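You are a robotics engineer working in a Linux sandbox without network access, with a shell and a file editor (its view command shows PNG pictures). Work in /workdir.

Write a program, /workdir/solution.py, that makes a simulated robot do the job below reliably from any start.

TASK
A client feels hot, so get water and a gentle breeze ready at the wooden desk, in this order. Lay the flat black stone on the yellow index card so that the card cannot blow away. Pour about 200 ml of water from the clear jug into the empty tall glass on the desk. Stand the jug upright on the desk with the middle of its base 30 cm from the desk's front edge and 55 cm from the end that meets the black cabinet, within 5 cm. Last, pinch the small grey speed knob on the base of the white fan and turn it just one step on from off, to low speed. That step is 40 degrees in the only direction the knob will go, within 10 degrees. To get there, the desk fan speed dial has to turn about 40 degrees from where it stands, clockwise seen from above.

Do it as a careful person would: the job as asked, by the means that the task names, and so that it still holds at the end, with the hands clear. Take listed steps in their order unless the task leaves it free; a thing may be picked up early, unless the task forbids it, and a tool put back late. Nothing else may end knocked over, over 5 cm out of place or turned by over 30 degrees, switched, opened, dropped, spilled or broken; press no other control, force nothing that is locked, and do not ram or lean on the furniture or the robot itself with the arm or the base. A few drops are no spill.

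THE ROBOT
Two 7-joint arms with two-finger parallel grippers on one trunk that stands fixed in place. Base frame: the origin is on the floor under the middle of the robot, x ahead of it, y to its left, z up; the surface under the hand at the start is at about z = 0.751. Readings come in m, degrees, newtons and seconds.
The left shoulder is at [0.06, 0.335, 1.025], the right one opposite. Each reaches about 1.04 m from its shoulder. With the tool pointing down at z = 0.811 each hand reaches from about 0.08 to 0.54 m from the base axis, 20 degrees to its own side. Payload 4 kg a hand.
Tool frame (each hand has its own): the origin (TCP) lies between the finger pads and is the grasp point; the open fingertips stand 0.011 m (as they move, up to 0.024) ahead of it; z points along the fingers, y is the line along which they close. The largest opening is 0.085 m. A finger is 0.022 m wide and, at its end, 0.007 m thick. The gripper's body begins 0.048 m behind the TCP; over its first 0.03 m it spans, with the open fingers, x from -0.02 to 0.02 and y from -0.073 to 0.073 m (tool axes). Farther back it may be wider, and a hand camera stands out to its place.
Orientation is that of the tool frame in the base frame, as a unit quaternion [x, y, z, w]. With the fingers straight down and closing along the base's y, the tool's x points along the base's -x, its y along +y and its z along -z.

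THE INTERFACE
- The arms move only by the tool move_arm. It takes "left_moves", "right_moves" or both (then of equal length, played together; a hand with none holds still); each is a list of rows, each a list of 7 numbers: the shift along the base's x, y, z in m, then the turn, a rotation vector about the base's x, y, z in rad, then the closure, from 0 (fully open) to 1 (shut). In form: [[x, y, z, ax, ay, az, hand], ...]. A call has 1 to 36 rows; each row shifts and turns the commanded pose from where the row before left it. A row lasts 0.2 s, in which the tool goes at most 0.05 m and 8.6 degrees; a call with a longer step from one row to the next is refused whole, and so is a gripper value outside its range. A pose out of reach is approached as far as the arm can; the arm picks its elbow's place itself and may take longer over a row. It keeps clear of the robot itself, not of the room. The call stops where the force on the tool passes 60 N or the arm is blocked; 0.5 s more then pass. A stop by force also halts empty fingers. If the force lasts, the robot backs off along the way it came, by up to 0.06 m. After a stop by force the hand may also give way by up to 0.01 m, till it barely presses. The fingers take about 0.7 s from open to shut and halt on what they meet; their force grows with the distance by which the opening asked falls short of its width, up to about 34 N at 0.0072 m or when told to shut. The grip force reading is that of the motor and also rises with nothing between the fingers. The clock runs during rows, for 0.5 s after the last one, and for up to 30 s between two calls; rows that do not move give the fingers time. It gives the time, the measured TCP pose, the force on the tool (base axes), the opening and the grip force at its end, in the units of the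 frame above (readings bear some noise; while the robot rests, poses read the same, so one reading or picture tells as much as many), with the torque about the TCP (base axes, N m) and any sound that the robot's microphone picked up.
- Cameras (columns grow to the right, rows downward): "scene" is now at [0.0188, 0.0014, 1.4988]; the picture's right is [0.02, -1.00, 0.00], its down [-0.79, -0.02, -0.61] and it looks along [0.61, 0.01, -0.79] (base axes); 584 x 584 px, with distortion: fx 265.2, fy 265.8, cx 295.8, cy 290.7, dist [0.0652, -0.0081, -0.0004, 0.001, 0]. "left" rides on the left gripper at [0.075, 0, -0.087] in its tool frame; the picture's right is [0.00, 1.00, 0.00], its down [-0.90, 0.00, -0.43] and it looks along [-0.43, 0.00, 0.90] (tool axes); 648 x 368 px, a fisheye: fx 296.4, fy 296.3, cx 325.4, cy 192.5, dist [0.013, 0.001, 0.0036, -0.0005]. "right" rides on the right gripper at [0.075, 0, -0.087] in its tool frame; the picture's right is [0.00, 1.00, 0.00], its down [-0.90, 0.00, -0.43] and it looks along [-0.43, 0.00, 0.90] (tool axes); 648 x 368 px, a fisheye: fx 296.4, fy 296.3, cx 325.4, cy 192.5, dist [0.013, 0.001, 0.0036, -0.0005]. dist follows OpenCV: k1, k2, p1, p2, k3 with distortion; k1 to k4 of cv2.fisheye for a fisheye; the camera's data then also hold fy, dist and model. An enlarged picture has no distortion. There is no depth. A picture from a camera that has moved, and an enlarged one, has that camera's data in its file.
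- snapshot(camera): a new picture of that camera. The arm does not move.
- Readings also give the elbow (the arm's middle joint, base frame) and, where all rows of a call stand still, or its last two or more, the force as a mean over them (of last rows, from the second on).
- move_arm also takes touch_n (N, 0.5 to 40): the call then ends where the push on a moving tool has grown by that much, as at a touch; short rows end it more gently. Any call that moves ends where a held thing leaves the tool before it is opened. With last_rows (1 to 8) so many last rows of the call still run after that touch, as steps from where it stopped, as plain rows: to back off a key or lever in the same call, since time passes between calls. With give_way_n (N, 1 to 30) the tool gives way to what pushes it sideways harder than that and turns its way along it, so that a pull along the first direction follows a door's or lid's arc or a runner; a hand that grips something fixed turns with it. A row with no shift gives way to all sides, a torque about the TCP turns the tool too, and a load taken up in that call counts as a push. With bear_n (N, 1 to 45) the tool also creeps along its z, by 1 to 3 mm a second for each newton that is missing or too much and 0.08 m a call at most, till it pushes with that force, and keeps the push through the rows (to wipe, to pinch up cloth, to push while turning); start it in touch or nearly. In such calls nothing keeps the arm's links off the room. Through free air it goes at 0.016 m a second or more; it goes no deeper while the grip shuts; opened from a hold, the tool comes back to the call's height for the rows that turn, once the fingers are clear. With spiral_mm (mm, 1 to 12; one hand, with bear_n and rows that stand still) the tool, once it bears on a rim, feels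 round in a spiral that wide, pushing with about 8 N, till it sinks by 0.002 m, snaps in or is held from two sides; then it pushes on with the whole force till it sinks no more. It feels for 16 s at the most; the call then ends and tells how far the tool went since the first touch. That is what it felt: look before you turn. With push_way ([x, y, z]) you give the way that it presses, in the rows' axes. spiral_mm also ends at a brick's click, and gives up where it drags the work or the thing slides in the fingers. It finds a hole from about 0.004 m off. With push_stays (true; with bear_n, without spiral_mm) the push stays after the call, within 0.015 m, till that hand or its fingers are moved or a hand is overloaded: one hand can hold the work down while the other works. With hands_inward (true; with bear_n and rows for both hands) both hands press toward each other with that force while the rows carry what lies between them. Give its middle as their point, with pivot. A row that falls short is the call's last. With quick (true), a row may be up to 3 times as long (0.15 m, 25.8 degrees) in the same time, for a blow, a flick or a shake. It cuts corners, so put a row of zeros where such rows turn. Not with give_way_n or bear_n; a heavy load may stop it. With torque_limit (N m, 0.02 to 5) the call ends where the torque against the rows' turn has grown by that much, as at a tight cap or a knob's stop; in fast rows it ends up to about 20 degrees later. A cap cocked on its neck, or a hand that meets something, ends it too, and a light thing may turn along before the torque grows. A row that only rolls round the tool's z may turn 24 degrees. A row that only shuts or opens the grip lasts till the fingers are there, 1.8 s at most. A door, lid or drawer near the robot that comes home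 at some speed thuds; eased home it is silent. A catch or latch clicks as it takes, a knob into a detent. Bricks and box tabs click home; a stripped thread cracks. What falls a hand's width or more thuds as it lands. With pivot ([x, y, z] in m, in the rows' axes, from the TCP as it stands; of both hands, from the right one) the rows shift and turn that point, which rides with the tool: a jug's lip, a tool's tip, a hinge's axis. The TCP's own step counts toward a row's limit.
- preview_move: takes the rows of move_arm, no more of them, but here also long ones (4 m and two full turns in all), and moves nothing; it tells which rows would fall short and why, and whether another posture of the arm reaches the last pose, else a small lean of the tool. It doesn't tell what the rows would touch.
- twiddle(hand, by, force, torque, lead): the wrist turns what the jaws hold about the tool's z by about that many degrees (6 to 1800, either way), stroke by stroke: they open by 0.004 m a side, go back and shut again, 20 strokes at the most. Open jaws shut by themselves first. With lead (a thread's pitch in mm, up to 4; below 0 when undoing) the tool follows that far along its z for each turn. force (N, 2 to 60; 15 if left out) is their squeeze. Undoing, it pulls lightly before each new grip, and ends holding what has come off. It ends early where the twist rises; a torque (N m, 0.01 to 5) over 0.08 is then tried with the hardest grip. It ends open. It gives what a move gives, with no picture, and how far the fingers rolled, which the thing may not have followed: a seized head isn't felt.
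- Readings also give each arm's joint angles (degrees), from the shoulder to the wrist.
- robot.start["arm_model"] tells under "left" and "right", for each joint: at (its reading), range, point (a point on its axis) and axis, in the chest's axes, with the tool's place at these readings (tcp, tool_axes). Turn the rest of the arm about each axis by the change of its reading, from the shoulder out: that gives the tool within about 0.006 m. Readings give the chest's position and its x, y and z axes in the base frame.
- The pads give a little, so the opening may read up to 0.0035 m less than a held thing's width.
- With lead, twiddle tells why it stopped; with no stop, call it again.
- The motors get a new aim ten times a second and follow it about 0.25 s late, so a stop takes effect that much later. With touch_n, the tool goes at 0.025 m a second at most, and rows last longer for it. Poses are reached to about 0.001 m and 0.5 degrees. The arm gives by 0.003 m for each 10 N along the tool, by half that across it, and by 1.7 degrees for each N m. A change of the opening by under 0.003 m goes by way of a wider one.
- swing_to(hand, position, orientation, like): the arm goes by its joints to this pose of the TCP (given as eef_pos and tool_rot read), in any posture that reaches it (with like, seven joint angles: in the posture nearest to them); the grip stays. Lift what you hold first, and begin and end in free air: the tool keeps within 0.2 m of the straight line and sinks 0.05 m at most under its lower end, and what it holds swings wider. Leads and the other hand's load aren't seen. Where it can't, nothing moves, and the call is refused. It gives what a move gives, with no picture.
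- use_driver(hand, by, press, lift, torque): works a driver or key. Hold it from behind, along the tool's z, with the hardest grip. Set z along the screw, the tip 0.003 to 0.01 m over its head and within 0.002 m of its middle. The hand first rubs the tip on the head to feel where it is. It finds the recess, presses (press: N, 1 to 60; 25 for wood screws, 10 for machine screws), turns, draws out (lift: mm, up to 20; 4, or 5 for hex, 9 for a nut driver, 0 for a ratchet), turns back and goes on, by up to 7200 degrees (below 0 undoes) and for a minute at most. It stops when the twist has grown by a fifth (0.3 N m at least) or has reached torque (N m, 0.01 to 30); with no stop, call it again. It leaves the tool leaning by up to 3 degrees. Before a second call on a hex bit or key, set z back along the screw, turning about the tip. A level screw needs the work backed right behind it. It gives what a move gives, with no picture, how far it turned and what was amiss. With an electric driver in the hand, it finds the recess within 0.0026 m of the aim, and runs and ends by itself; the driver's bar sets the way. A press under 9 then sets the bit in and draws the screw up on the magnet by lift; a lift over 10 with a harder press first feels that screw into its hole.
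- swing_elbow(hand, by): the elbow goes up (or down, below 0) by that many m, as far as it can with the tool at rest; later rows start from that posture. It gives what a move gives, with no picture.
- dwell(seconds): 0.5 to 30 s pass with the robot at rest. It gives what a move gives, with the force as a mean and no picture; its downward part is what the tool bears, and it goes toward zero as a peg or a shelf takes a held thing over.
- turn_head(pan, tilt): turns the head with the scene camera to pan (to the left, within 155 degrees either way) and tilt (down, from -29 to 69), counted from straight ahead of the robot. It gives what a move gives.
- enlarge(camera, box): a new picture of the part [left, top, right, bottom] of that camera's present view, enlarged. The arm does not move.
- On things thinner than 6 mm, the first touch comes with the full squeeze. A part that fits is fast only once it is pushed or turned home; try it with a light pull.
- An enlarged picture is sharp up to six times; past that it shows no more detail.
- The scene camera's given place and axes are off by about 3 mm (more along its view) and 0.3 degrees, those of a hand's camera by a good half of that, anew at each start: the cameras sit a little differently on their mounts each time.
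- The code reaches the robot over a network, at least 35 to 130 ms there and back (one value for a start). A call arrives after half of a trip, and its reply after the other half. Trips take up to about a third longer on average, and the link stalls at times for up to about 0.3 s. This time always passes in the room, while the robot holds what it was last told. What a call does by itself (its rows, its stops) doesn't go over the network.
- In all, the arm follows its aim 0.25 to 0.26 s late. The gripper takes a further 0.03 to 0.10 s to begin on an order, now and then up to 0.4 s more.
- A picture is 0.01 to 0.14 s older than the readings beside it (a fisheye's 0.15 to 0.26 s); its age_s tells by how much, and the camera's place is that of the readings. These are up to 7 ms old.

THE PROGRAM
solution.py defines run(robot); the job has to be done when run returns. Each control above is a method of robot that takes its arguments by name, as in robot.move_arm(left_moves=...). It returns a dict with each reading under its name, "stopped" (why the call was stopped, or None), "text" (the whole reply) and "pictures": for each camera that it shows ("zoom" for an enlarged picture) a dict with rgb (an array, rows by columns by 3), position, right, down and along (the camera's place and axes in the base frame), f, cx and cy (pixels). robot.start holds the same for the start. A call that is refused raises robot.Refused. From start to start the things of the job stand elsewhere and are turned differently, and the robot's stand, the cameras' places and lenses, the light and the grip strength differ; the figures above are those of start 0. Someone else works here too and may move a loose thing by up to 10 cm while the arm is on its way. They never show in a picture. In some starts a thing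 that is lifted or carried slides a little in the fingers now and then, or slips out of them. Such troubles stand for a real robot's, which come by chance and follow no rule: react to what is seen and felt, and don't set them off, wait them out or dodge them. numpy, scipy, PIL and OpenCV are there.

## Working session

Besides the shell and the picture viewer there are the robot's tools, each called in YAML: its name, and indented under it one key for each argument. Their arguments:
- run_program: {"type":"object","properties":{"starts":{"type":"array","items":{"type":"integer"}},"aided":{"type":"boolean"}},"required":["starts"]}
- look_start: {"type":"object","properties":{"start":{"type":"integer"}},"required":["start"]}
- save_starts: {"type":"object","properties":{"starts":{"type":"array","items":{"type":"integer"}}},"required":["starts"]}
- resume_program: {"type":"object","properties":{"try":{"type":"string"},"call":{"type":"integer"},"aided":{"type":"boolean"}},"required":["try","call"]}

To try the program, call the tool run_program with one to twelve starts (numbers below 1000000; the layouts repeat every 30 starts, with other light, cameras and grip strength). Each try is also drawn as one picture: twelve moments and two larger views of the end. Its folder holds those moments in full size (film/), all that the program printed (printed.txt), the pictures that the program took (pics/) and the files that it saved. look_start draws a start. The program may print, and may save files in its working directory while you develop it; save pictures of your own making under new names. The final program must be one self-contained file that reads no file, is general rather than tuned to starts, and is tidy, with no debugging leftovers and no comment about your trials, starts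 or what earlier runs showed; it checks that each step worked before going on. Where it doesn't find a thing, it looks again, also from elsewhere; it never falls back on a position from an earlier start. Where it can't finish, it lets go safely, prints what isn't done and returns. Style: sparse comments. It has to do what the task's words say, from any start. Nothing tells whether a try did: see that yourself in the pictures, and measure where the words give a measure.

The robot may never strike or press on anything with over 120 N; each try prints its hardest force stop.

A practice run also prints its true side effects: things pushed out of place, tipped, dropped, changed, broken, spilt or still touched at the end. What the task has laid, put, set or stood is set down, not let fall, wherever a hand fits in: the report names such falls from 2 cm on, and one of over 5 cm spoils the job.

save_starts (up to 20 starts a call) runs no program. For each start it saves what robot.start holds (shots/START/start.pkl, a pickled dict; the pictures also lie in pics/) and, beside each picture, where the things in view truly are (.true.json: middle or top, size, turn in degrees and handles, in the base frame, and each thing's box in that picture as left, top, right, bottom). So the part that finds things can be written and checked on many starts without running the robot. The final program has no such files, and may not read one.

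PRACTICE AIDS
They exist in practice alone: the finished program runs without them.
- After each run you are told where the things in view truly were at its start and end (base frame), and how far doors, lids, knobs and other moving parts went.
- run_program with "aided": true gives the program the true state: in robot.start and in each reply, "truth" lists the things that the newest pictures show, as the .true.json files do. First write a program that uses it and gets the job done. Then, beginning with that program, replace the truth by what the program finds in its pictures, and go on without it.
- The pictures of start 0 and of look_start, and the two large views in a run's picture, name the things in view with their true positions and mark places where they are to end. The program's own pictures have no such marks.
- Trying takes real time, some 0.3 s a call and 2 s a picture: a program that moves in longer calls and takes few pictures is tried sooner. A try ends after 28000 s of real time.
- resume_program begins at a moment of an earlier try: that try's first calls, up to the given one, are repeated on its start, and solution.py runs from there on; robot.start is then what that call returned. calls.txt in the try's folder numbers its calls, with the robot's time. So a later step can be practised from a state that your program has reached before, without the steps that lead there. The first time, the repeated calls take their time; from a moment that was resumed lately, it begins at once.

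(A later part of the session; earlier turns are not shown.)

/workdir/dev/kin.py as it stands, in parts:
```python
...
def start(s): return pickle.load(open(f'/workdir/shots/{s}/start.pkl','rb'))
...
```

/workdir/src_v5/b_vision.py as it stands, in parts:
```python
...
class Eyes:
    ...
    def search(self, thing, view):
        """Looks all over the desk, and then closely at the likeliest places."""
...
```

```bash
cd /workdir; cat src/c_desk.py src/d_arm.py
```

```text
class Desk:
    """The desk's edges and a rough height map of what stays on it, from one picture of the head camera."""
    CELL = 0.005
    LOW = (0.1, -0.75)
    HEIGHTS = (0.02, 0.05, 0.075, 0.1, 0.24)
    END_CAP = 0.058  # the dark, rounded end of the top, beyond the wood

    def __init__(self, picture, loose):
        x, y = np.meshgrid(*(np.arange(low, low + size, self.CELL) for low, size in zip(self.LOW, (1.1, 1.6))),
                           indexing='ij')
        cells = np.dstack([x, y, np.full_like(x, DESK)])
        light = sample(cv2.GaussianBlur(picture.light, (0, 0), 1), picture.project(cells))
        warmth = light[..., 0] - light[..., 2]
        wood = (abs(x - 0.5) < 0.2) & (abs(y) < 0.35) & np.isfinite(warmth)
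        lit = light[..., 1] > np.median(light[wood, 1]) - 1.1
        redder = warmth - np.median(warmth[wood])
        trend = np.dstack([np.ones_like(x), x, y, x * y, y * y])
        for _ in range(3):
            labels, _ = ndimage.label(ndimage.binary_opening((abs(redder) < 0.13) & lit, iterations=2))
            wood = labels == np.bincount(labels[labels > 0]).argmax()
            redder = warmth - trend @ np.linalg.lstsq(trend[wood], warmth[wood], rcond=None)[0]

        columns, rows = (wood.sum(0) > 30) & (abs(y[0]) < 0.4), wood.sum(1) > 30
        slope = stats.siegelslopes(np.where(wood, x, 9).min(0)[columns], y[0, columns])[0]
        self.inward = np.array([1, -slope]) / np.hypot(1, slope)
        self.leftward = np.array([-self.inward[1], self.inward[0]])
        depth, along = cells[..., :2] @ self.inward, cells[..., :2] @ self.leftward
        self.front = np.median(np.where(wood, depth, 9).min(0)[columns])
        self.back = np.percentile(np.where(wood, depth, 0).max(0)[columns], 70)
        self.end = np.percentile(np.where(wood, along, 9).min(1)[rows], 25) - self.END_CAP
        if not 0.6 < self.back - self.front < 1.0 or not self.LOW[1] < self.end < -0.2:
            raise Failed("the desk's edges are not to be seen")

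        for *middle, radius, bottom, top in cylinders(loose):
            points = np.concatenate([ring(radius + 0.02, bottom), ring(radius + 0.02, top)]) + (*middle, 0)
            shadow = picture.eye + (points - picture.eye) * (DESK - picture.eye[2]) / (points - picture.eye)[:, 2:]
            hull = cv2.convexHull(np.int32((shadow[:, 1::-1] - self.LOW[::-1]) / self.CELL))
            covered = cv2.fillConvexPoly(np.zeros(x.shape, np.uint8), hull, 1) > 0
            wood |= covered & ((top < DESK + 0.05) | (redder < 0.2))
        on_top = (depth > self.front + 0.01) & (depth < self.back - 0.01) & (along > self.end + self.END_CAP + 0.01)
        clutter = ndimage.binary_opening(~wood & on_top & np.isfinite(warmth))

        # A thing is no taller than its silhouette allows; only those that reach up to the wall count as tall.
        labels, _ = ndimage.label(clutter)
        tall = clutter & np.isin(labels, labels[depth > self.back - 0.03])
        gaps = []
        for below in (0,) + self.HEIGHTS[:-1]:
            stretch = (picture.eye[2] - DESK) / (picture.eye[2] - DESK - below)
            behind = picture.eye[:2] + (cells[..., :2] - picture.eye[:2]) * stretch
            clutter = clutter & self.lookup(~wood, behind) & (tall if below == self.HEIGHTS[-2] else True)
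            gaps.append(ndimage.distance_transform_edt(~clutter) * self.CELL)
        self.gaps = np.dstack(gaps)

    def lookup(self, grid, spots):
        index = np.clip(np.rint((spots - self.LOW) / self.CELL).astype(int), 0, np.array(grid.shape[:2]) - 1)
        return grid[index[..., 0], index[..., 1]]

    def at(self, from_front, from_end):
        return (np.multiply.outer(self.front + from_front, self.inward)
                + np.multiply.outer(self.end + from_end, self.leftward))

    def room(self, points):
        """How far the points are from the wall and from the things that stay where they are."""
        above = np.maximum(points[..., 2:] - DESK - self.HEIGHTS, 0)
        nearest = np.sqrt((self.lookup(self.gaps, points[..., :2]) ** 2 + above ** 2).min(-1))
        return np.minimum(nearest, self.back + 0.03 - points[..., :2] @ self.inward)


# Moving

SLOW = 0.07


class Chain:
    """An arm's kinematics, for many postures at once."""

    def __init__(self, start, side):
        model = start['arm_model'][side]
        chest = shift(*start['chest position'])
        chest[:3, :3] = np.transpose(start['chest axes'])
        self.zero = np.radians(model['at'])
        self.low, self.high = np.radians(model['range']).T
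        self.points = carried(chest, np.array(model['point']))
        axes = np.array(model['axis']) @ chest[:3, :3].T
        self.axes = axes / norm(axes, axis=1, keepdims=True)
        self.screws = np.zeros((7, 4, 4))
        self.screws[:, :3, :3] = np.cross(np.eye(3), self.axes[:, None])
        self.screws[:, :3, 3] = np.cross(self.points, self.axes)
        self.tool = chest @ shift(*model['tcp'])
        self.tool[:3, :3] = Rotation.from_matrix(chest[:3, :3] @ np.transpose(model['tool_axes'])).as_matrix()

    def forward(self, joints):
        """The tool's pose, and each joint's point and axis."""
        pose, points, axes = shift(np.zeros(len(joints))), [], []
        angles = (joints - self.zero).T[..., None, None]
        for angle, screw, point, axis in zip(angles, self.screws, self.points, self.axes):
            points.append(pose[:, :3, :3] @ point + place(pose))
            axes.append(pose[:, :3, :3] @ axis)
            pose = pose @ (np.eye(4) + np.sin(angle) * screw + (1 - np.cos(angle)) * (screw @ screw))
        return pose @ self.tool, np.stack(points, 1), np.stack(axes, 1)

    def toward(self, joints, target, rounds):
        """Follows the target with the least motion of the joints, as the robot does."""
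        for _ in range(rounds):
            tool, points, axes = self.forward(joints)
            effects = np.concatenate([np.cross(axes, place(tool)[:, None] - points), axes], -1)
            square = np.swapaxes(effects, 1, 2) @ effects + 1e-4 * np.eye(6)
            change = (effects @ np.linalg.solve(square, twist(tool, target)[..., None]))[..., 0]
            change /= np.maximum(1, abs(change).max(1, keepdims=True) / 0.3)
            joints = np.clip(joints + change, self.low, self.high)
        return joints


class Arm:
    WIDEST = 0.085

    def __init__(self, robot, side):
        self.robot, self.side = robot, side
        self.chain = Chain(robot.start, side)
        self.outward = np.sign(self.chain.points[1, 1])
        self.rest = shift(0.3, 0.49 * self.outward, 1.21) @ aimed(0, 90)
        self.closure = 0.0
        self.read(robot.start)
        self.aim = self.pose

    def read(self, reply):
        self.pose = shift(*reply[f'{self.side}_eef_pos'])
        self.pose[:3, :3] = Rotation.from_quat(reply[f'{self.side}_tool_rot']).as_matrix()
        self.joints = np.radians(reply[f'{self.side}_joint angles'])
        self.opening = reply[f'{self.side}_opening']
        self.force = np.array(reply.get(f'{self.side}_mean force', reply[f'{self.side}_ft_force']))
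        self.load, self.torque = -self.force[2], reply[f'{self.side}_ft_torque']
        if reply['stopped']:
            self.aim = self.pose
        return reply['stopped']

    def play(self, steps, **options):
        rows = [[*map(float, step), float(self.closure)] for step in steps]
        return self.read(self.robot.move_arm(**{f'{self.side}_moves': rows}, **options))

    def go(self, pose, speed=0.15, touch=None):
        """Moves straight to a pose, easing in and out. With touch (N) it returns False if it met something."""
        by = twist(self.aim, pose)
        count = int(max(norm(by[:3]), norm(by[3:]) / 3) / (0.2 * speed)) + 2
        time = np.linspace(0, 1, count + 1)
        steps = np.outer(np.diff(3 * time ** 2 - 2 * time ** 3), by)
        for first in range(0, count, 36):
            stop = self.play(steps[first:first + 36], **({'touch_n': touch} if touch else {}))
            if stop and not touch:
                raise Failed(f'the {self.side} arm was stopped: {stop}')
            if stop:
                return False
        self.aim = pose
        return True

    def feel_to(self, pose):
        """Moves slowly to a pose, and backs off if something is in the way."""
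        start = self.aim
        self.go(pose, 0.04, touch=4)
        if norm(place(self.pose) - place(pose)) > 0.008:
            self.go(start, 0.05)
            raise Failed(f'the {self.side} hand met something on its way')

    def wipe(self, by):
        """Slides the fingertips sideways, pressing lightly on what they touch, and lifts them off."""
        self.play([np.array([*by, 0, 0, 0, 0]) / 10] * 10, bear_n=5)
        self.play([(0, 0, 0.003, 0, 0, 0)] * 8)
        self.aim = self.pose

    def give_way(self, per_newton):
        """Follows the force on the hand in small steps until none is left."""
        step = np.zeros(3)
        for _ in range(15):
            self.aim = shift(*step) @ self.aim
            self.play([np.pad(step, (0, 3))] + [np.zeros(6)] * 3)
            if norm(self.force) < 1.5:
                return
            step = self.force * min(per_newton, 0.004 / norm(self.force))

    def swing(self, pose, like):
        try:
            self.read(self.robot.swing_to(hand=self.side, position=place(pose).tolist(), like=np.degrees(like).tolist(),
                                          orientation=Rotation.from_matrix(pose[:3, :3]).as_quat().tolist()))
            self.aim = self.pose
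        except self.robot.Refused:
            self.go(pose)

    def open(self, width):
        self.closure = 1 - min(width, self.WIDEST) / self.WIDEST
        self.play([np.zeros(6)])

    def pinch(self, thinnest, thickest):
        self.open(0)
        if not thinnest < self.opening < thickest:
            raise Failed(f'the {self.side} fingers shut to {self.opening * 1000:.0f} mm')

    def holds(self):
        if self.closure == 1:
            self.open(0)
        return self.closure == 1 and self.opening > 0.003

    def let_go(self, width):
        """Takes the load off the fingers, opens them and draws them back, yielding wherever they catch."""
        self.give_way(0.0004)
        self.open(width)
        for length in (0.01, 0.02, 0.03, 0.04):
            self.give_way(0.003)
            self.go(self.aim @ shift(z=-length), 0.05)

    def weigh(self, seconds):
        self.read(self.robot.dwell(seconds=seconds))
        return self.load

    def overhead(self, pose):
        """The pose raised above the loose things and drawn in, where the arm is free to swing."""
        raised = shift(z=np.maximum(0, 1.08 - place(pose)[..., 2])) @ pose
        wrist = place(raised @ shift(z=-0.31)) - self.chain.points[1]
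        far = norm(wrist[..., :2], axis=-1)
        excess = np.maximum(far - np.sqrt(np.maximum(0.62 ** 2 - wrist[..., 2] ** 2, 0.1)), place(pose)[..., 0] - 0.62)
        return shift(*(-np.maximum(excess, 0) / far * wrist[..., :2].T)) @ raised

    def park(self):
        if norm(place(self.aim) - place(self.rest)) > 0.02:
            self.go(self.overhead(self.aim))
            self.swing(self.rest, np.radians([0, 0, 0, 80, 0, 100, 0]))


# Balls (x, y, z, radius) that fill the hand with its camera, and the jug.
HAND = np.array([(0, 0, -0.11, 0.042), (0, 0, -0.2, 0.048), (0, 0, -0.31, 0.055)]
                + [(x, side * y, z, radius) for side in (-1, 1) for x, y, z, radius in
                   ((0, 0.036, -0.015, 0.012), (0, 0.05, -0.06, 0.024), (0.07, 0.02, -0.095, 0.022),
                    (0.05, 0.025, -0.175, 0.028))])
JUG_BALLS = np.array([(0, 0, 0.065, 0.06), (0, 0, 0.16, 0.054), (0.055, 0, 0.2, 0.01), (-0.085, 0, 0.11, 0.03)]
                     + [(*point, 0) for point in ring(0.06, 0)[::6]])
STONE_BALLS = np.array([(*point, 0) for point in ring(0.037, 0, 0.76)[::8]])
HOPELESS = 10
POSTURES = np.radians([(0, 30, 0, 90, 0, 50, 0), (-30, 45, -40, 95, 0, 40, 35), (-55, 65, -78, 100, 0, 30, 70)])


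class Ways:
    """Many ways that an arm might go, tried side by side. A way is dearer the nearer it comes to a limit or a thing.

    each holds an array for every choice made so far, with an entry for each way.
    """

    def __init__(self, arm, room, **chosen):
        self.arm, self.room, self.balls = arm, room, None
        first = dict(chosen, joints=arm.joints, tool=arm.aim, load=0.0, price=0.0, strain=np.zeros(8))
        self.each = SimpleNamespace(**{name: np.array([value]) for name, value in first.items()})

    def costs(self):
        return self.each.price + (self.each.strain ** 2).sum(1) + HOPELESS * (self.each.strain.max(1) >= 1)

    def pick(self, index):
        vars(self.each).update({name: values[index] for name, values in vars(self.each).items()})

    def keep(self, count=None):
        order = np.argsort(self.costs())[:count]
        self.pick(order[:max(1, (self.costs()[order] < HOPELESS).sum())])

    def branch(self, price=0.0, **choices):
        """Goes on from every way with every one of the choices."""
        count = len(next(iter(choices.values())))
        old, new = combinations(np.arange(len(self.each.price)), np.arange(count))
        self.pick(old)
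        vars(self.each).update({name: np.asarray(values)[new] for name, values in choices.items()})
        self.each.price = self.each.price + np.broadcast_to(price, count)[new]

    def best(self, purpose):
        self.keep(1)
        if self.costs()[0] >= HOPELESS:
            raise Failed(f'the arm has no way to {purpose}')
        return SimpleNamespace(**{name: values[0] for name, values in vars(self.each).items()})

    def body(self, joints):
        """Balls that fill the arm from the elbow on, as middles and radii."""
        tool, points, _ = self.arm.chain.forward(joints)
        forearm = np.linspace(points[:, 3], points[:, 5], 4, endpoint=False, axis=1)
        return np.concatenate([carried(tool, HAND[:, :3]), forearm], 1), np.concatenate([HAND[:, 3], [0.055] * 4])

    def arrive(self, joints, target=None, haste=0.0, sideways=True):
        """Notes how much of each margin the postures use up: nothing at 0, all of it at 1."""
        chain, each = self.arm.chain, self.each
        tool, points, axes = chain.forward(joints)
        miss = 0 if target is None else norm(twist(tool, target) * (1, 1, 1, 0.2, 0.2, 0.2), axis=1)
        slack = np.minimum(joints - chain.low, chain.high - joints).min(1)
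        shoulder, elbow, wrist = points[:, 1], points[:, 3], points[:, 5]
        moment = 19.4 * (elbow + wrist - 2 * shoulder) + (10.4 + each.load[:, None]) * (place(tool) - shoulder)
        torque = abs(np.cross(axes[:, 1], moment)[:, 2])
        middles, radii = self.body(joints)
        arm_room = (np.minimum(self.room(middles), middles[..., 2] - DESK + 0.025) - radii).min(1)
        held_room = 1
        if self.balls is not None:
            held_room = (self.room(carried(tool @ inv(each.held), self.balls[:, :3])) - self.balls[:, 3]).min(1)
        strain = [miss / 0.004 - 0.25, 1 - slack / 0.25, haste / 6 - 0.5, abs(joints[:, 5]) / 4,
                  (1.0 - elbow[:, 2]) / 0.1, (torque - 30) / 5, 1 - arm_room / 0.045, (1 - held_room / 0.03) * sideways]
        each.strain = np.maximum(each.strain, np.stack(np.broadcast_arrays(*strain), 1))

    def enter(self, pose):
        """Swings the arm by its joints to over the poses, in several postures."""
        each = self.each
        each.tool = each.entry = self.arm.overhead(pose)
        self.branch(like=POSTURES)
        each.like = self.arm.chain.toward(each.like, each.entry, 25)
        for share in np.arange(1, 8) / 8:
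            self.arrive(each.joints + share * (each.like - each.joints))
        each.joints = each.like
        self.arrive(each.joints, each.entry)
        self.keep()

    def go(self, target):
        each = self.each
        by = twist(each.tool, target)
        length = 4 * norm(by[:, :3], axis=1) + norm(by[:, 3:], axis=1)
        count = int(length.max() / 0.16) + 1
        for share in np.arange(1, count + 1) / count:
            pose = twisted(each.tool, share * by)
            joints = self.arm.chain.toward(each.joints, pose, 3)
            haste = abs(joints - each.joints).max(1) / (length / count + 0.02)
            self.arrive(joints, pose, haste, norm(by[:, :2], axis=1) > 0.02)
            each.price = each.price + 0.02 * norm(joints - each.joints, axis=1)
            each.joints = joints
        each.tool = target
        self.keep()

    def follow(self, route):
        """Goes through the poses that route(each) lists."""
        for index in range(len(route(self.each))):
            self.go(route(self.each)[index])
```

```bash
cd /workdir; sed -n 1,300p src/e_job.py
```

```text
# The job

WANTED_ML = 200
NEWTONS_PER_ML = 0.00981
ML_PER_DEGREE = 30
KNOB_STEP = 42.5  # just into the first speed
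JUG_WEIGHT_AT = shift(-0.006, 0, 0.071)
JUG_HEADINGS = np.arange(-180, 180, 20)
LEEWAY = np.concatenate([np.zeros((1, 2))] + [ring(radius, 0)[::3, :2] for radius in (0.012, 0.023, 0.033)])
CARGO = {JUG: (JUG_BALLS, 15.0), STONE: (STONE_BALLS, 1.0)}


def grips(grip, hanging, jaws, price, height=0.045, rise=0.0, tip=0.0):
    """Tool poses in a thing's frame, and what the thing's weight makes of them once it hangs in the fingers.

    jaws: the opening to come in with, and the least and the most that the fingers may shut to.
    height: how high the thing is carried. rise: how far the hand comes down before it moves in.
    tip: how far the jug is leant forward as it is lifted, which eases its leverage on the fingers.
    """
    height, rise, tip = (np.broadcast_to(value, len(grip)) for value in (height, rise, tip))
    return dict(grip=grip, hanging=hanging, jaws=[jaws] * len(grip), price=price, height=height, rise=rise, tip=tip)


def stone_grips():
    """Across the stone, with the lowest part of the fingertips just over the desk and near the stone's middle."""
    heading, lean = combinations([-15, 0, 15, 165, 180, 195], [-30, -15, 0, 15, 30])
    side = np.sign(lean)
    grip = turn('z', heading) @ shift(0.005 * side, 0, 0.003) @ aimed(0, 90 + lean) @ shift(-0.011 * side, 0, -0.019)
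    return grips(grip, grip, (0.085, 0.048, 0.078), (lean / 30) ** 2 + abs(wrapped(heading, 180)) / 100, height=0.04)


def handle_grips():
    """From the side, with the spout to the right of the hand. The jug is carried low, or higher over other things."""
    pitch, height = combinations([20, 35], [0.045, 0.115])
    grip, hanging = (turn('z', 180) @ shift(0.1015, 0, 0.13) @ turn('y', lean) @ aimed(-90, pitch) for lean in (8, 21))
    price = 0.4 * (pitch > 20) + 0.4 * (height > 0.05)
    return grips(grip, hanging, (0.038, 0.011, 0.032), price, height, rise=0.1, tip=24)


def rim_grips():
    """Along the rim. The hold is firmest away from the handle, with the fingers steep or pointing toward it."""
    site, side, pitch = combinations([-130, -105, -80, -55, 55, 80, 105, 130], [-90, 90], [45, 60, 80])
    rim = turn('z', site) @ shift(0.0485, 0, np.where(pitch < 50, 0.196, 0.19))
    grip, hanging = (rim @ turn('y', sag) @ aimed(side, pitch) for sag in (0, 3))
    price = 0.1 + 0.1 * (pitch < 50) + 0.3 * (abs(site) > 120) + (site * side < 0) * (90 - pitch) / 100
    return grips(grip, hanging, (0.036, 0.003, 0.018), price)


def reaching(pose, way):
    """The tool's poses over a thing, before it and at it."""
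    at = pose @ way.grip
    before = at @ shift(z=-0.1)
    return [shift(z=way.rise) @ before, before, at]


def lifting(way):
    """A jug too far off for the arm's strength is drawn nearer, with all the lift that the arm can give."""
    ease = shift(z=0.01 * (norm(spot(way.drag), axis=-1) > 0))
    eased = ease @ shift(z=0.01) @ way.origin @ way.grip
    tipped = way.origin @ shift(0.06) @ turn('y', way.tip) @ shift(-0.06)
    return [eased, way.drag @ ease @ eased, way.drag @ shift(z=way.height) @ tipped @ way.hanging]


def lowering(way):
    return [shift(z=height) @ way.target @ way.hanging for height in (way.height, 0)]


def pouring(glass, way, tilt, back=0.014, up=0.02):
    """The jug's pose with its lip so far back from the glass's middle and above its rim, and its foot off the desk."""
    height = np.maximum(0.158 + up, way.height + LIP[2, 3] * np.cos(np.radians(tilt)))
    return standing(*spot(glass), way.heading) @ shift(-back, 0, height) @ turn('y', tilt) @ inv(LIP)


def tilting(glass, way):
    """The tool's poses that bring the jug to the glass and tilt it, short of pouring."""
    return [pouring(glass, way, 25, 0.06, 0.09) @ way.hanging, pouring(glass, way, 48, 0.03, 0.06) @ way.grip,
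            pouring(glass, way, 57, 0.02, 0.04) @ way.grip]


def off_card(card, spots):
    """How far the spots lie outside the card, or inside it if below zero."""
    beyond = abs((spots - spot(card)) @ card[:2, :2]) - CARD_SIZE / 2
    return norm(np.maximum(beyond, 0), axis=-1) + np.minimum(beyond.max(-1), 0)


def all_round(spots, prices, headings):
    which, heading = combinations(np.arange(len(spots)), headings)
    return dict(target=standing(*spots[which].T, heading), price=prices[which])


def joined(*choices):
    return {name: np.concatenate([each[name] for each in choices]) for name in choices[0]}


class Job:
    """Each step looks first, returns True if its work is done, and otherwise makes one go at it."""

    def __init__(self, robot):
        self.left, self.right = Arm(robot, 'left'), Arm(robot, 'right')
        self.eyes = Eyes(robot)
        self.things = {}
        self.desk = self.goal = self.knob_off = None
        self.poured, self.nudged = 0.0, False
        self.failed = []  # grips and pouring headings that went wrong

    def clear(self):
        """Sets down whatever a hand still holds, and parks both."""
        for arm in (self.left, self.right):
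            if arm.closure == 1:
                if arm is self.left and arm.holds():
                    arm.go(shift(z=-0.2) @ arm.aim, 0.02, touch=max(4, arm.load))
                arm.let_go(max(arm.opening + 0.022, 0.036))
            arm.park()

    # Looking

    def views(self):
        for pan in (0, 25, -25):
            yield self.eyes.face(pan)
        for arm in (self.left, self.right):
            arm.go(shift(0.45, 0.2 * arm.outward, 1.2) @ aimed(-15 * arm.outward, 35))
            yield self.eyes.snapshot(arm.side)
            arm.park()

    def locate(self, thing):
        """Finds a thing anew: about its last place, then all over the desk, then from elsewhere."""
        self.eyes.face(0)
        pose = self.eyes.glance(thing, spot(self.things[thing]), 0.11) if thing in self.things else None
        if pose is None:
            found = (self.eyes.search(thing, view) for view in self.views())
            pose = next((each for each in found if each is not None), None)
            self.clear()
            self.eyes.face(0)
        if pose is None:
            raise Failed(f'the {thing.name} is nowhere to be seen')
        self.things[thing] = pose
        return pose

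    def stayed(self, thing, picture, within):
        """Takes the thing's pose from a new picture, and tells whether that is about where it was."""
        known = self.things[thing]
        reach = 0.055 if thing is STONE else 0.12  # farther out, a finger could pass for the stone
        seen = picture.find(thing, spot(known), reach, hidden=0.2)
        if seen is None:
            raise Failed(f'the {thing.name} is out of sight')
        turned = wrapped(heading_of(seen) - heading_of(known), thing.period or 360)
        if thing is JUG and abs(turned) > 10:  # the fingers hide its spout
            turned = 0
        self.things[thing] = standing(*spot(seen), heading_of(known) + turned)
        return norm(spot(seen) - spot(known)) < within

    def survey(self):
        loose = {thing: self.locate(thing) for thing in (JUG, GLASS, STONE, CARD)}
        self.desk = Desk(self.eyes.overview(), loose)
        self.goal = self.desk.at(0.3, 0.55)
        self.locate(FAN)
        return True

    # Planning

    def room(self, *without):
        """A function that tells how far points are from all things but these."""
        robot = [(-0.05, 0, 0.08, 0, 2)]
        bulk = np.concatenate([robot, cylinders({k: v for k, v in self.things.items() if k not in (CARD, *without)})])

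        def room(points):
            nearest = np.full(points.shape[:-1], 1.0) if self.desk in without else self.desk.room(points)
            for x, y, radius, bottom, top in bulk:
                beside = np.hypot(points[..., 0] - x, points[..., 1] - y) - radius
                over = np.maximum(points[..., 2] - top, bottom - points[..., 2] if bottom > DESK else -1)
                gap = np.hypot(np.maximum(beside, 0), np.maximum(over, 0)) + np.minimum(np.maximum(beside, over), 0)
                nearest = np.minimum(nearest, gap)
            return nearest
        return room

    def surcharges(self, choices):
        return np.array([0.5 * sum(np.array_equal(choice, failed) for failed in self.failed) for choice in choices])

    def plan_taking(self, thing, choices, origins, may_drag=False):
        """Ways to grip the thing at one of some poses, and to lift it."""
        ways = Ways(self.left, self.room(thing))
        ways.branch(origin=origins, which=np.arange(len(origins)))
        ways.branch(**dict(choices, price=choices['price'] + self.surcharges(choices['grip'])))
        each = ways.each
        ways.enter(reaching(each.origin, each)[0])
        ways.follow(lambda each: reaching(each.origin, each))
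        ways.branch(**(self.drags() if may_drag else dict(drag=[shift()])))
        ways.balls, weight = CARGO[thing]
        each.held, each.load = each.grip, each.load + weight / 4
        ways.follow(lambda each: lifting(each)[:2])
        each.held, each.load = each.hanging, 4 * each.load
        ways.go(lifting(each)[2])
        return ways

    def drags(self):
        """The shifts by which the jug may be drawn over the desk; those across the card are dear."""
        far = norm(spot(self.things[JUG]) - self.left.chain.points[1, :2]) - np.array([0.64, 0.69, 0.73, 0.77])
        length, heading = combinations(far[far > 0], np.radians([140, 160, 180, 200, 220]))
        slides = np.concatenate([np.zeros((1, 2)), (length * [np.cos(heading), np.sin(heading)]).T])
        gap = off_card(self.things[CARD], spot(self.things[JUG]) + np.linspace(0, slides, 8)).min(0)
        length = norm(slides, axis=1)
        return dict(drag=shift(*slides.T), price=(length > 0) * (0.2 + length + 20 * np.maximum(0.07 - gap, 0)))

    def plan_holding(self, thing, way):
        """Ways on from where the hand now holds the thing."""
        ways = Ways(self.left, self.room(thing), grip=way.grip, hanging=way.hanging, held=way.hanging,
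                    rise=way.rise, height=way.height, jaws=way.jaws)
        ways.balls, ways.each.load = CARGO[thing][0], ways.each.load + CARGO[thing][1]
        return ways

    def plan_putting(self, ways, targets):
        ways.keep(max(20, 3000 // len(targets['price'])))
        ways.branch(**targets)
        ways.follow(lowering)
        ways.balls, ways.each.load = None, 0 * ways.each.load
        ways.follow(lambda each: reaching(each.target, each)[::-1])
        ways.go(self.left.overhead(ways.each.tool))
        return ways

    def plan_pouring(self, ways):
        """Pours in which the head camera can see the glass's rim and the jug's mouth."""
        glass, each, eye = self.things[GLASS], ways.each, self.eyes.head.eye
        headings = np.arange(-210, -95, 10)
        ways.branch(heading=headings, price=self.surcharges(headings))
        ways.go(tilting(glass, each)[0])
        ways.room, each.held = self.room(JUG, GLASS), each.grip
        ways.follow(lambda each: tilting(glass, each)[1:] + [pouring(glass, each, 66) @ each.grip])
        jug = pouring(glass, each, 66)
        mouth = place(jug @ shift(z=LIP[2, 3]))
        middles, radii = ways.body(each.joints)
        with_jug = np.concatenate([middles, carried(jug, JUG_BALLS[:2, :3])], 1), np.append(radii, JUG_BALLS[:2, 3])
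        for point, (middles, radii) in ((mouth, (middles, radii)), (centre_of(GLASS, spot(glass))[None], with_jug)):
            sight = (eye - point) / norm(eye - point, axis=1, keepdims=True)
            free = (norm(np.cross(middles - point[:, None], sight[:, None]), axis=2) - radii).min(1)
            each.price = each.price + np.clip(1 - free / 0.04, 0, 1.5) ** 2
        facing = (jug[:, :3, 2] * (eye - mouth)).sum(1) / norm(eye - mouth, axis=1)
        each.price = each.price + 0.5 * np.maximum(1 - facing / 0.4, 0) ** 2
        ways.go(pouring(glass, each, 76) @ each.grip)
        return ways

    def jug_room(self, spots):
        return self.room(JUG)(place(standing(*spots.T))) - 0.06

    def free_targets(self):
        """Poses for the jug on the bare desk, away from its final place."""
        spots = self.desk.at(*combinations(np.arange(0.15, 0.55, 0.06), np.arange(0.49, 0.86, 0.06)))
        room = np.minimum(self.jug_room(spots), off_card(self.things[CARD], spots) - 0.05)
        prices = (np.maximum(1 - room / 0.05, 0) ** 2 + 0.5 * norm(spots - self.desk.at(0.38, 0.55), axis=1)
                  + HOPELESS * ((room < 0.015) | (norm(spots - self.goal, axis=1) < 0.08)))
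        best = np.argsort(prices)[:12]
        return all_round(spots[best], prices[best], JUG_HEADINGS)

    def goal_targets(self):
        """Poses for the jug at its final place, as far off the card and the stone as that allows."""
        spots = self.goal + LEEWAY
        room = self.jug_room(spots)
        prices = (0.3 * (norm(LEEWAY, axis=1) / 0.033) ** 2 + np.maximum(1 - room / 0.02, 0) ** 2
                  + HOPELESS * (room < 0.002) + np.maximum(1 - off_card(self.things[CARD], spots) / 0.066, 0))
        best = np.argsort(prices)[:6]
        targets = all_round(spots[best], prices[best] - min(prices.min(), 2), JUG_HEADINGS)
        middle = spot(targets['target'] @ shift(-0.023))  # of the jug with its handle
        return dict(targets, price=targets['price'] + 30 * np.maximum(norm(middle - self.goal, axis=1) - 0.036, 0))

    def card_targets(self):
        """Poses for the stone on the card, leaving room for the jug."""
        offset, heading = combinations(np.linspace(-0.032, 0.032, 9), np.arange(0, 360, 20))
        stones = self.things[CARD] @ shift(offset) @ turn('z', heading)
        gap = norm(carried(stones, STONE.points)[..., :2] - self.goal, axis=2).min(1)
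        prices = 300 * offset ** 2 + 200 * np.maximum(0.095 - gap, 0) ** 2
        return dict(target=stones, price=prices - prices.min())

    # Handling

    def hover(self, thing, way):
        """Brings the open hand over the thing, and centres it there by its own camera."""
        self.left.open(way.jaws[0])
        self.left.swing(way.entry, way.like)
        self.left.go(reaching(way.origin, way)[0])
        if not self.stayed(thing, self.eyes.snapshot('left'), 0.035):
            raise Failed(f'the {thing.name} has been moved')
        way.origin = self.things[thing]
        self.left.go(reaching(way.origin, way)[0])

    def take(self, thing, way):
        self.hover(thing, way)
        arm, (_, before, at) = self.left, reaching(way.origin, way)
        self.failed.append(way.grip)
        if way.rise:
            arm.feel_to(before)
        arm.feel_to(at)
        arm.pinch(*way.jaws[1:])
        for pose in lifting(way):
            arm.go(pose, 0.04)
        self.check_hold(thing, way)
        self.failed.pop()

    def check_hold(self, thing, way):
        self.left.pinch(*way.jaws[1:])
```

```bash
cd /workdir; sed -n 300,600p src/e_job.py
```

```text
        self.left.pinch(*way.jaws[1:])
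        if self.left.load < CARGO[thing][1] - self.poured * NEWTONS_PER_ML - 3:
            raise Failed(f'the {thing.name} does not hang in the fingers')

    def regrip(self, way, grip, picture):
        """Corrects the grip in effect by how the jug shows in a picture. Tells how far its foot was off, or None."""
        tool = self.left.aim
        seen = picture.find_held_jug(tool @ inv(grip), tool)
        if seen is None:
            return None
        slip = inv(seen) @ tool @ inv(grip)
        way.grip, way.hanging = slip @ way.grip, slip @ way.hanging
        return norm(place(slip))

    def looks_true(self, way):
        """Corrects a hold on the handle by sight, and tells whether it was about right."""
        mouth = place(self.left.aim @ inv(way.hanging) @ shift(z=LIP[2, 3]))
        return (self.regrip(way, way.hanging, self.eyes.close_up(mouth, 0.11)) or 0) < 0.012

    def feels_true(self, way):
        """Corrects a hold on the rim by where the weight acts. The jug may lean until it is down, or it would creep."""
        arm, planned = self.left, way.hanging
        expected = place(arm.pose @ inv(way.grip) @ JUG_WEIGHT_AT) - place(arm.pose)
        lever = np.array([arm.torque[1], -arm.torque[0]]) / arm.load
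        felt = np.append(lever, -np.sqrt(max(expected @ expected - lever @ lever, 1e-4)))
        swing = np.cross(expected / norm(expected), felt / norm(felt))
        jug = twisted(arm.pose, np.pad(swing, (3, 0))) @ inv(way.grip)
        height = carried(jug, ring(0.055, 0))[:, 2].min() - DESK
        upright = shift(z=height) @ standing(*spot(jug), heading_of(jug))
        way.grip, way.hanging = inv(jug) @ arm.pose, inv(upright) @ arm.aim
        if height < way.height - 0.01:
            arm.go(shift(z=way.height - height) @ arm.aim, 0.04)
        return norm(place(way.hanging @ inv(planned))) < 0.012

    def carry(self, thing, way, targets):
        way = self.plan_putting(self.plan_holding(thing, way), targets).best(f'set the {thing.name} down')
        self.left.go(lowering(way)[0], SLOW)
        self.check_hold(thing, way)
        return way

    def set_down(self, thing, way):
        arm, (over, landing) = self.left, lowering(way)
        arm.go(over, 0.05)
        if arm.go(shift(z=-0.03) @ landing, 0.018, touch=max(3, arm.load / 2)):
            raise Failed(f'the {thing.name} did not meet the desk')
        arm.go(shift(z=place(arm.aim)[2] - place(landing)[2]) @ way.target @ way.grip, 0.05)
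        self.things[thing] = way.target
        arm.let_go(way.jaws[0])
        if way.rise:
            arm.go(shift(z=way.rise) @ arm.aim, SLOW)

    def put_jug(self, way, targets, hangs_true):
        for _ in range(3):
            way = self.carry(JUG, way, targets)
            if hangs_true(way):
                break
        self.set_down(JUG, way)

    def move_jug(self, targets):
        ways = self.plan_taking(JUG, rim_grips(), [self.things[JUG]], may_drag=True)
        way = self.plan_putting(ways, targets).best('move the jug')
        self.take(JUG, way)
        self.feels_true(way)
        self.put_jug(way, targets, self.feels_true)

    def nudge_card(self):
        """Slides the card a little if it covers the jug's place. Tells whether it did."""
        card, arm = self.things[CARD], self.left
        slides = np.concatenate([np.zeros((1, 2)), ring(0.025, 0)[::2, :2], ring(0.043, 0)[::2, :2]])
        gaps = off_card(card, self.goal + LEEWAY - slides[:, None]).max(1)
        cards = shift(*slides.T) @ card
        for_stone = np.maximum(*(norm(spot(cards @ shift(end)) - self.goal, axis=1) for end in (-0.024, 0.024)))
        room = self.room()(carried(cards, CARD.points)).min(1)
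        merit = (np.minimum(gaps, 0.08) + np.minimum(for_stone, 0.11) - 0.1 * norm(slides, axis=1)
                 - (room < min(room[0], 0.015)))
        if self.nudged or gaps[0] > 0.06 or merit.argmax() == 0:
            return False
        slide = slides[merit.argmax()]
        heading, pitch = combinations(np.arange(0, 360, 30), [90, 75])
        ways = Ways(arm, self.room(), origin=card, rise=0.0, jaws=[0.002])
        ways.branch(grip=shift(z=0.002) @ aimed(heading, pitch) @ shift(z=-0.024), price=(90 - pitch) / 50)
        ways.enter(reaching(card, ways.each)[0])
        ways.follow(lambda each: reaching(card, each) + reaching(shift(*slide) @ card, each)[::-1])
        way = ways.best('slide the card')
        self.hover(CARD, way)
        for _ in range(3):  # the card follows the fingers only part of the way
            rest = spot(way.origin) + slide - spot(self.things[CARD])
            if not 0.008 < norm(rest) < 0.045:
                break
            arm.go(shift(z=0.015) @ self.things[CARD] @ way.grip, SLOW)
            if arm.go(shift(z=-0.025) @ arm.aim, 0.01, touch=2):
                raise Failed('the fingers did not meet the card')
            self.nudged = True
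            arm.wipe(rest)
            arm.go(arm.aim @ shift(z=-0.08), SLOW)
            self.stayed(CARD, self.eyes.snapshot('left'), 0.04)
        return True

    # The steps

    def lay_stone(self):
        stone, card = self.locate(STONE), self.locate(CARD)
        if off_card(card, spot(stone)) < -0.018:
            return True
        if self.nudge_card():
            return False
        ways = self.plan_taking(STONE, stone_grips(), [stone])
        way = self.plan_putting(ways, self.card_targets()).best('lay the stone on the card')
        self.take(STONE, way)
        for _ in range(3):
            way, card = self.carry(STONE, way, self.card_targets()), self.things[CARD]
            if self.stayed(CARD, self.eyes.snapshot('left'), 0.03):
                break
        way.target = shift(*(spot(self.things[CARD]) - spot(card))) @ way.target
        self.set_down(STONE, way)
        return False

    def pour(self):
        if self.poured > 0.9 * WANTED_ML:
            return True
        jug = self.locate(JUG)
        self.locate(GLASS)
        ways = self.plan_pouring(self.plan_taking(JUG, handle_grips(), [jug]))
        if ways.costs().min() > 0.7:
            targets = self.pouring_stands()
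            if ways.costs().min() > targets['price'].min() + 0.5:
                self.move_jug(targets)
                return False
        way = ways.best('pour')
        self.take(JUG, way)
        try:
            self.fill(way)
        finally:
            if self.left.holds():
                targets = self.free_targets()
                if self.poured > 0.9 * WANTED_ML:
                    targets = joined(self.goal_targets(), dict(targets, price=targets['price'] + 1.5))
                way.height = max(way.height, 0.07)  # upright again, the jug sags in the fingers
                self.put_jug(way, targets, self.looks_true)
        return False

    def pouring_stands(self):
        """Poses for the jug, priced by how well the hand can take it there by the handle and pour."""
        targets = self.free_targets()
        ways = self.plan_pouring(self.plan_taking(JUG, handle_grips(), targets['target']))
        later = 5 + abs(wrapped(heading_of(targets['target']) + 130)) / 60
        np.minimum.at(later, ways.each.which, ways.costs())
        return dict(targets, price=targets['price'] + later)

    def fill(self, way):
        arm = self.left
        for _ in range(3):
            way.heading = self.plan_pouring(self.plan_holding(JUG, way)).best('pour').heading
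            arm.go(tilting(self.things[GLASS], way)[0], SLOW)
            if self.stayed(GLASS, self.eyes.close_up(centre_of(GLASS, spot(self.things[GLASS])), 0.16), 0.015):
                break
        glass = self.things[GLASS]
        try:
            for pose in tilting(glass, way)[1:]:
                arm.go(pose, 0.05)
            self.dose(way)
        finally:
            if arm.holds():
                for pose in tilting(glass, way)[::-1]:
                    arm.go(pose, 0.05)

    def watch_spout(self, way):
        """Corrects the grip and tells whether the jug showed. The glass has to be where it was."""
        picture = self.eyes.close_up(place(self.left.aim @ inv(way.grip) @ LIP) + (0, 0, 0.02), 0.13)
        if not self.stayed(GLASS, picture, 0.012):
            raise Failed('the glass has been moved')
        return self.regrip(way, way.grip, picture) is not None

    def dose(self, way):
        """Tilts the jug step by step until it has lost the weight of the water wanted."""
        arm = self.left

        def tilt_by(degrees, up=0.02):
            tilt = tilt_of(arm.aim @ inv(way.grip)) + degrees
            if tilt > 88:
                raise Failed('no more water comes out of the jug')
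            arm.go(pouring(self.things[GLASS], way, tilt, up=up) @ way.grip, 0.04)

        if not self.watch_spout(way):
            self.failed.append(way.heading)
            raise Failed("the jug's spout is out of sight")
        full = arm.weigh(30) + self.poured * NEWTONS_PER_ML
        step = 2.5
        for _ in range(3):
            while self.poured < 0.945 * WANTED_ML:
                tilt_by(step)
                before = self.poured
                self.poured = (full - arm.weigh(4 if before < 0.4 * WANTED_ML else 12)) / NEWTONS_PER_ML
                still_to_come = 0.5 * max(self.poured - before, 0)
                step = np.clip(0.5 * (WANTED_ML - self.poured - still_to_come) / ML_PER_DEGREE, 0.1, 2.5)
                if self.poured < 0.8 * WANTED_ML:
                    self.watch_spout(way)
            tilt_by(-8, up=0.03)
            self.poured = (full - arm.weigh(20)) / NEWTONS_PER_ML
            if self.poured > 0.92 * WANTED_ML:
                break
            step = 8 + 0.5 * (WANTED_ML - self.poured) / ML_PER_DEGREE
        print(f'Poured about {self.poured:.0f} ml.')

    def stand_jug(self):
        jug = spot(self.locate(JUG))
        fit, _ = self.eyes.close_up(centre_of(JUG, jug), 0.1).matches(JUG, jug, 0.02)[0]
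        if norm(jug - self.goal) < 0.041 and fit > 0.55:  # the rim of a tilted jug fits badly
            return True
        self.locate(GLASS)
        self.move_jug(self.goal_targets())
        return False

    def set_fan(self):
        arm, near = self.right, spot(self.locate(FAN)) - 0.07 * self.desk.inward
        picture = self.eyes.close_up(centre_of(KNOB, near), 0.075)
        knob = picture.find(KNOB, near, 0.045)
        mark = None if knob is None else picture.find(MARK, spot(knob), 0.022)
        if mark is None:
            raise Failed("the fan's knob is not to be seen")
        if self.knob_off is None:
            self.knob_off = heading_of(mark)
        missing = KNOB_STEP - wrapped(self.knob_off - heading_of(mark), 180)
        if -4 < missing < 8:
            return True

        def route(knob, way):
            start, end = (standing(*spot(knob), way.heading + share * missing) for share in (0.5, -0.5))
            return reaching(start, way)[1:] + reaching(end, way)[:0:-1]

        ways = Ways(arm, self.room(self.desk, FAN), rise=0.0)
        heading, pitch = combinations([0, 6, -6], [34, 37])
        ways.branch(heading=heading, grip=shift(0.002, 0, 0.039) @ aimed(0, pitch) @ shift(0.011, 0, -0.022),
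                    price=abs(heading) / 30 + (pitch - 34) / 20)
        ways.enter(route(knob, ways.each)[0])
        ways.follow(lambda each: [shift(z=0.1) @ route(knob, each)[0] @ shift(z=-0.04)] + route(knob, each))
        way = ways.best("reach the fan's knob")
        arm.open(0.047)
        arm.swing(way.entry, way.like)
        arm.go(shift(z=0.1) @ route(knob, way)[0] @ shift(z=-0.04))
        arm.go(route(knob, way)[0])
        knob = self.eyes.glance(KNOB, spot(knob), 0.03, self.eyes.snapshot('right'))
        if knob is None:
            raise Failed("the fan's knob is out of sight")
        before, at, turned, after = route(knob, way)
        arm.go(before)
        arm.feel_to(at)
        arm.pinch(0.024, 0.036)
        arm.go(turned, 0.06)
        arm.open(0.047)
        arm.go(after, SLOW)
        arm.go(shift(z=0.1) @ after @ shift(z=-0.04))
        return False

    def finish(self, step):
        """Repeats a step until it finds its work done. The hands end clear either way."""
        for _ in range(12):
            try:
                self.clear()
                if step():
                    return True
            except (Failed, self.left.robot.Refused) as trouble:
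                print(f'Trouble: {trouble}.')
        with suppress(Failed):
            self.clear()
        return False


def run(robot):
    job = Job(robot)
    steps = [(job.survey, 'looking over the desk'), (job.lay_stone, 'laying the stone on the card'),
             (job.pour, 'pouring the water'), (job.stand_jug, 'standing the jug in its place'),
             (job.set_fan, 'setting the fan to low')]
    for index, (step, _) in enumerate(steps):
        if not job.finish(step):
            print('Not done:', '; '.join(name for _, name in steps[index:]))
            return
    print('All done.')
```

```bash
cd /workdir; bash dev/build.sh; diff <(cat src/a_base.py src/b_vision.py src/c_desk.py src/d_arm.py src/e_job.py) solution.py && echo same; cp -r src src_v6; python - <<'E'
import random, os, re
used={int(re.search(r'start(\d+)',d).group(1)) for d in os.listdir('runs') if 'start' in d}
random.seed(1616)
out=[]
for lay in [0,1,3,4,5,6,8,10,12,13,16,19]:
    while True:
        n=random.randrange(1000,33000)*30+lay
        if n not in used: break
    out.append(n)
print(out)
E
```

```text
1190 solution.py
same
[583170, 388951, 164133, 307324, 592085, 320256, 189968, 875860, 340152, 170893, 352516, 387619]
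```

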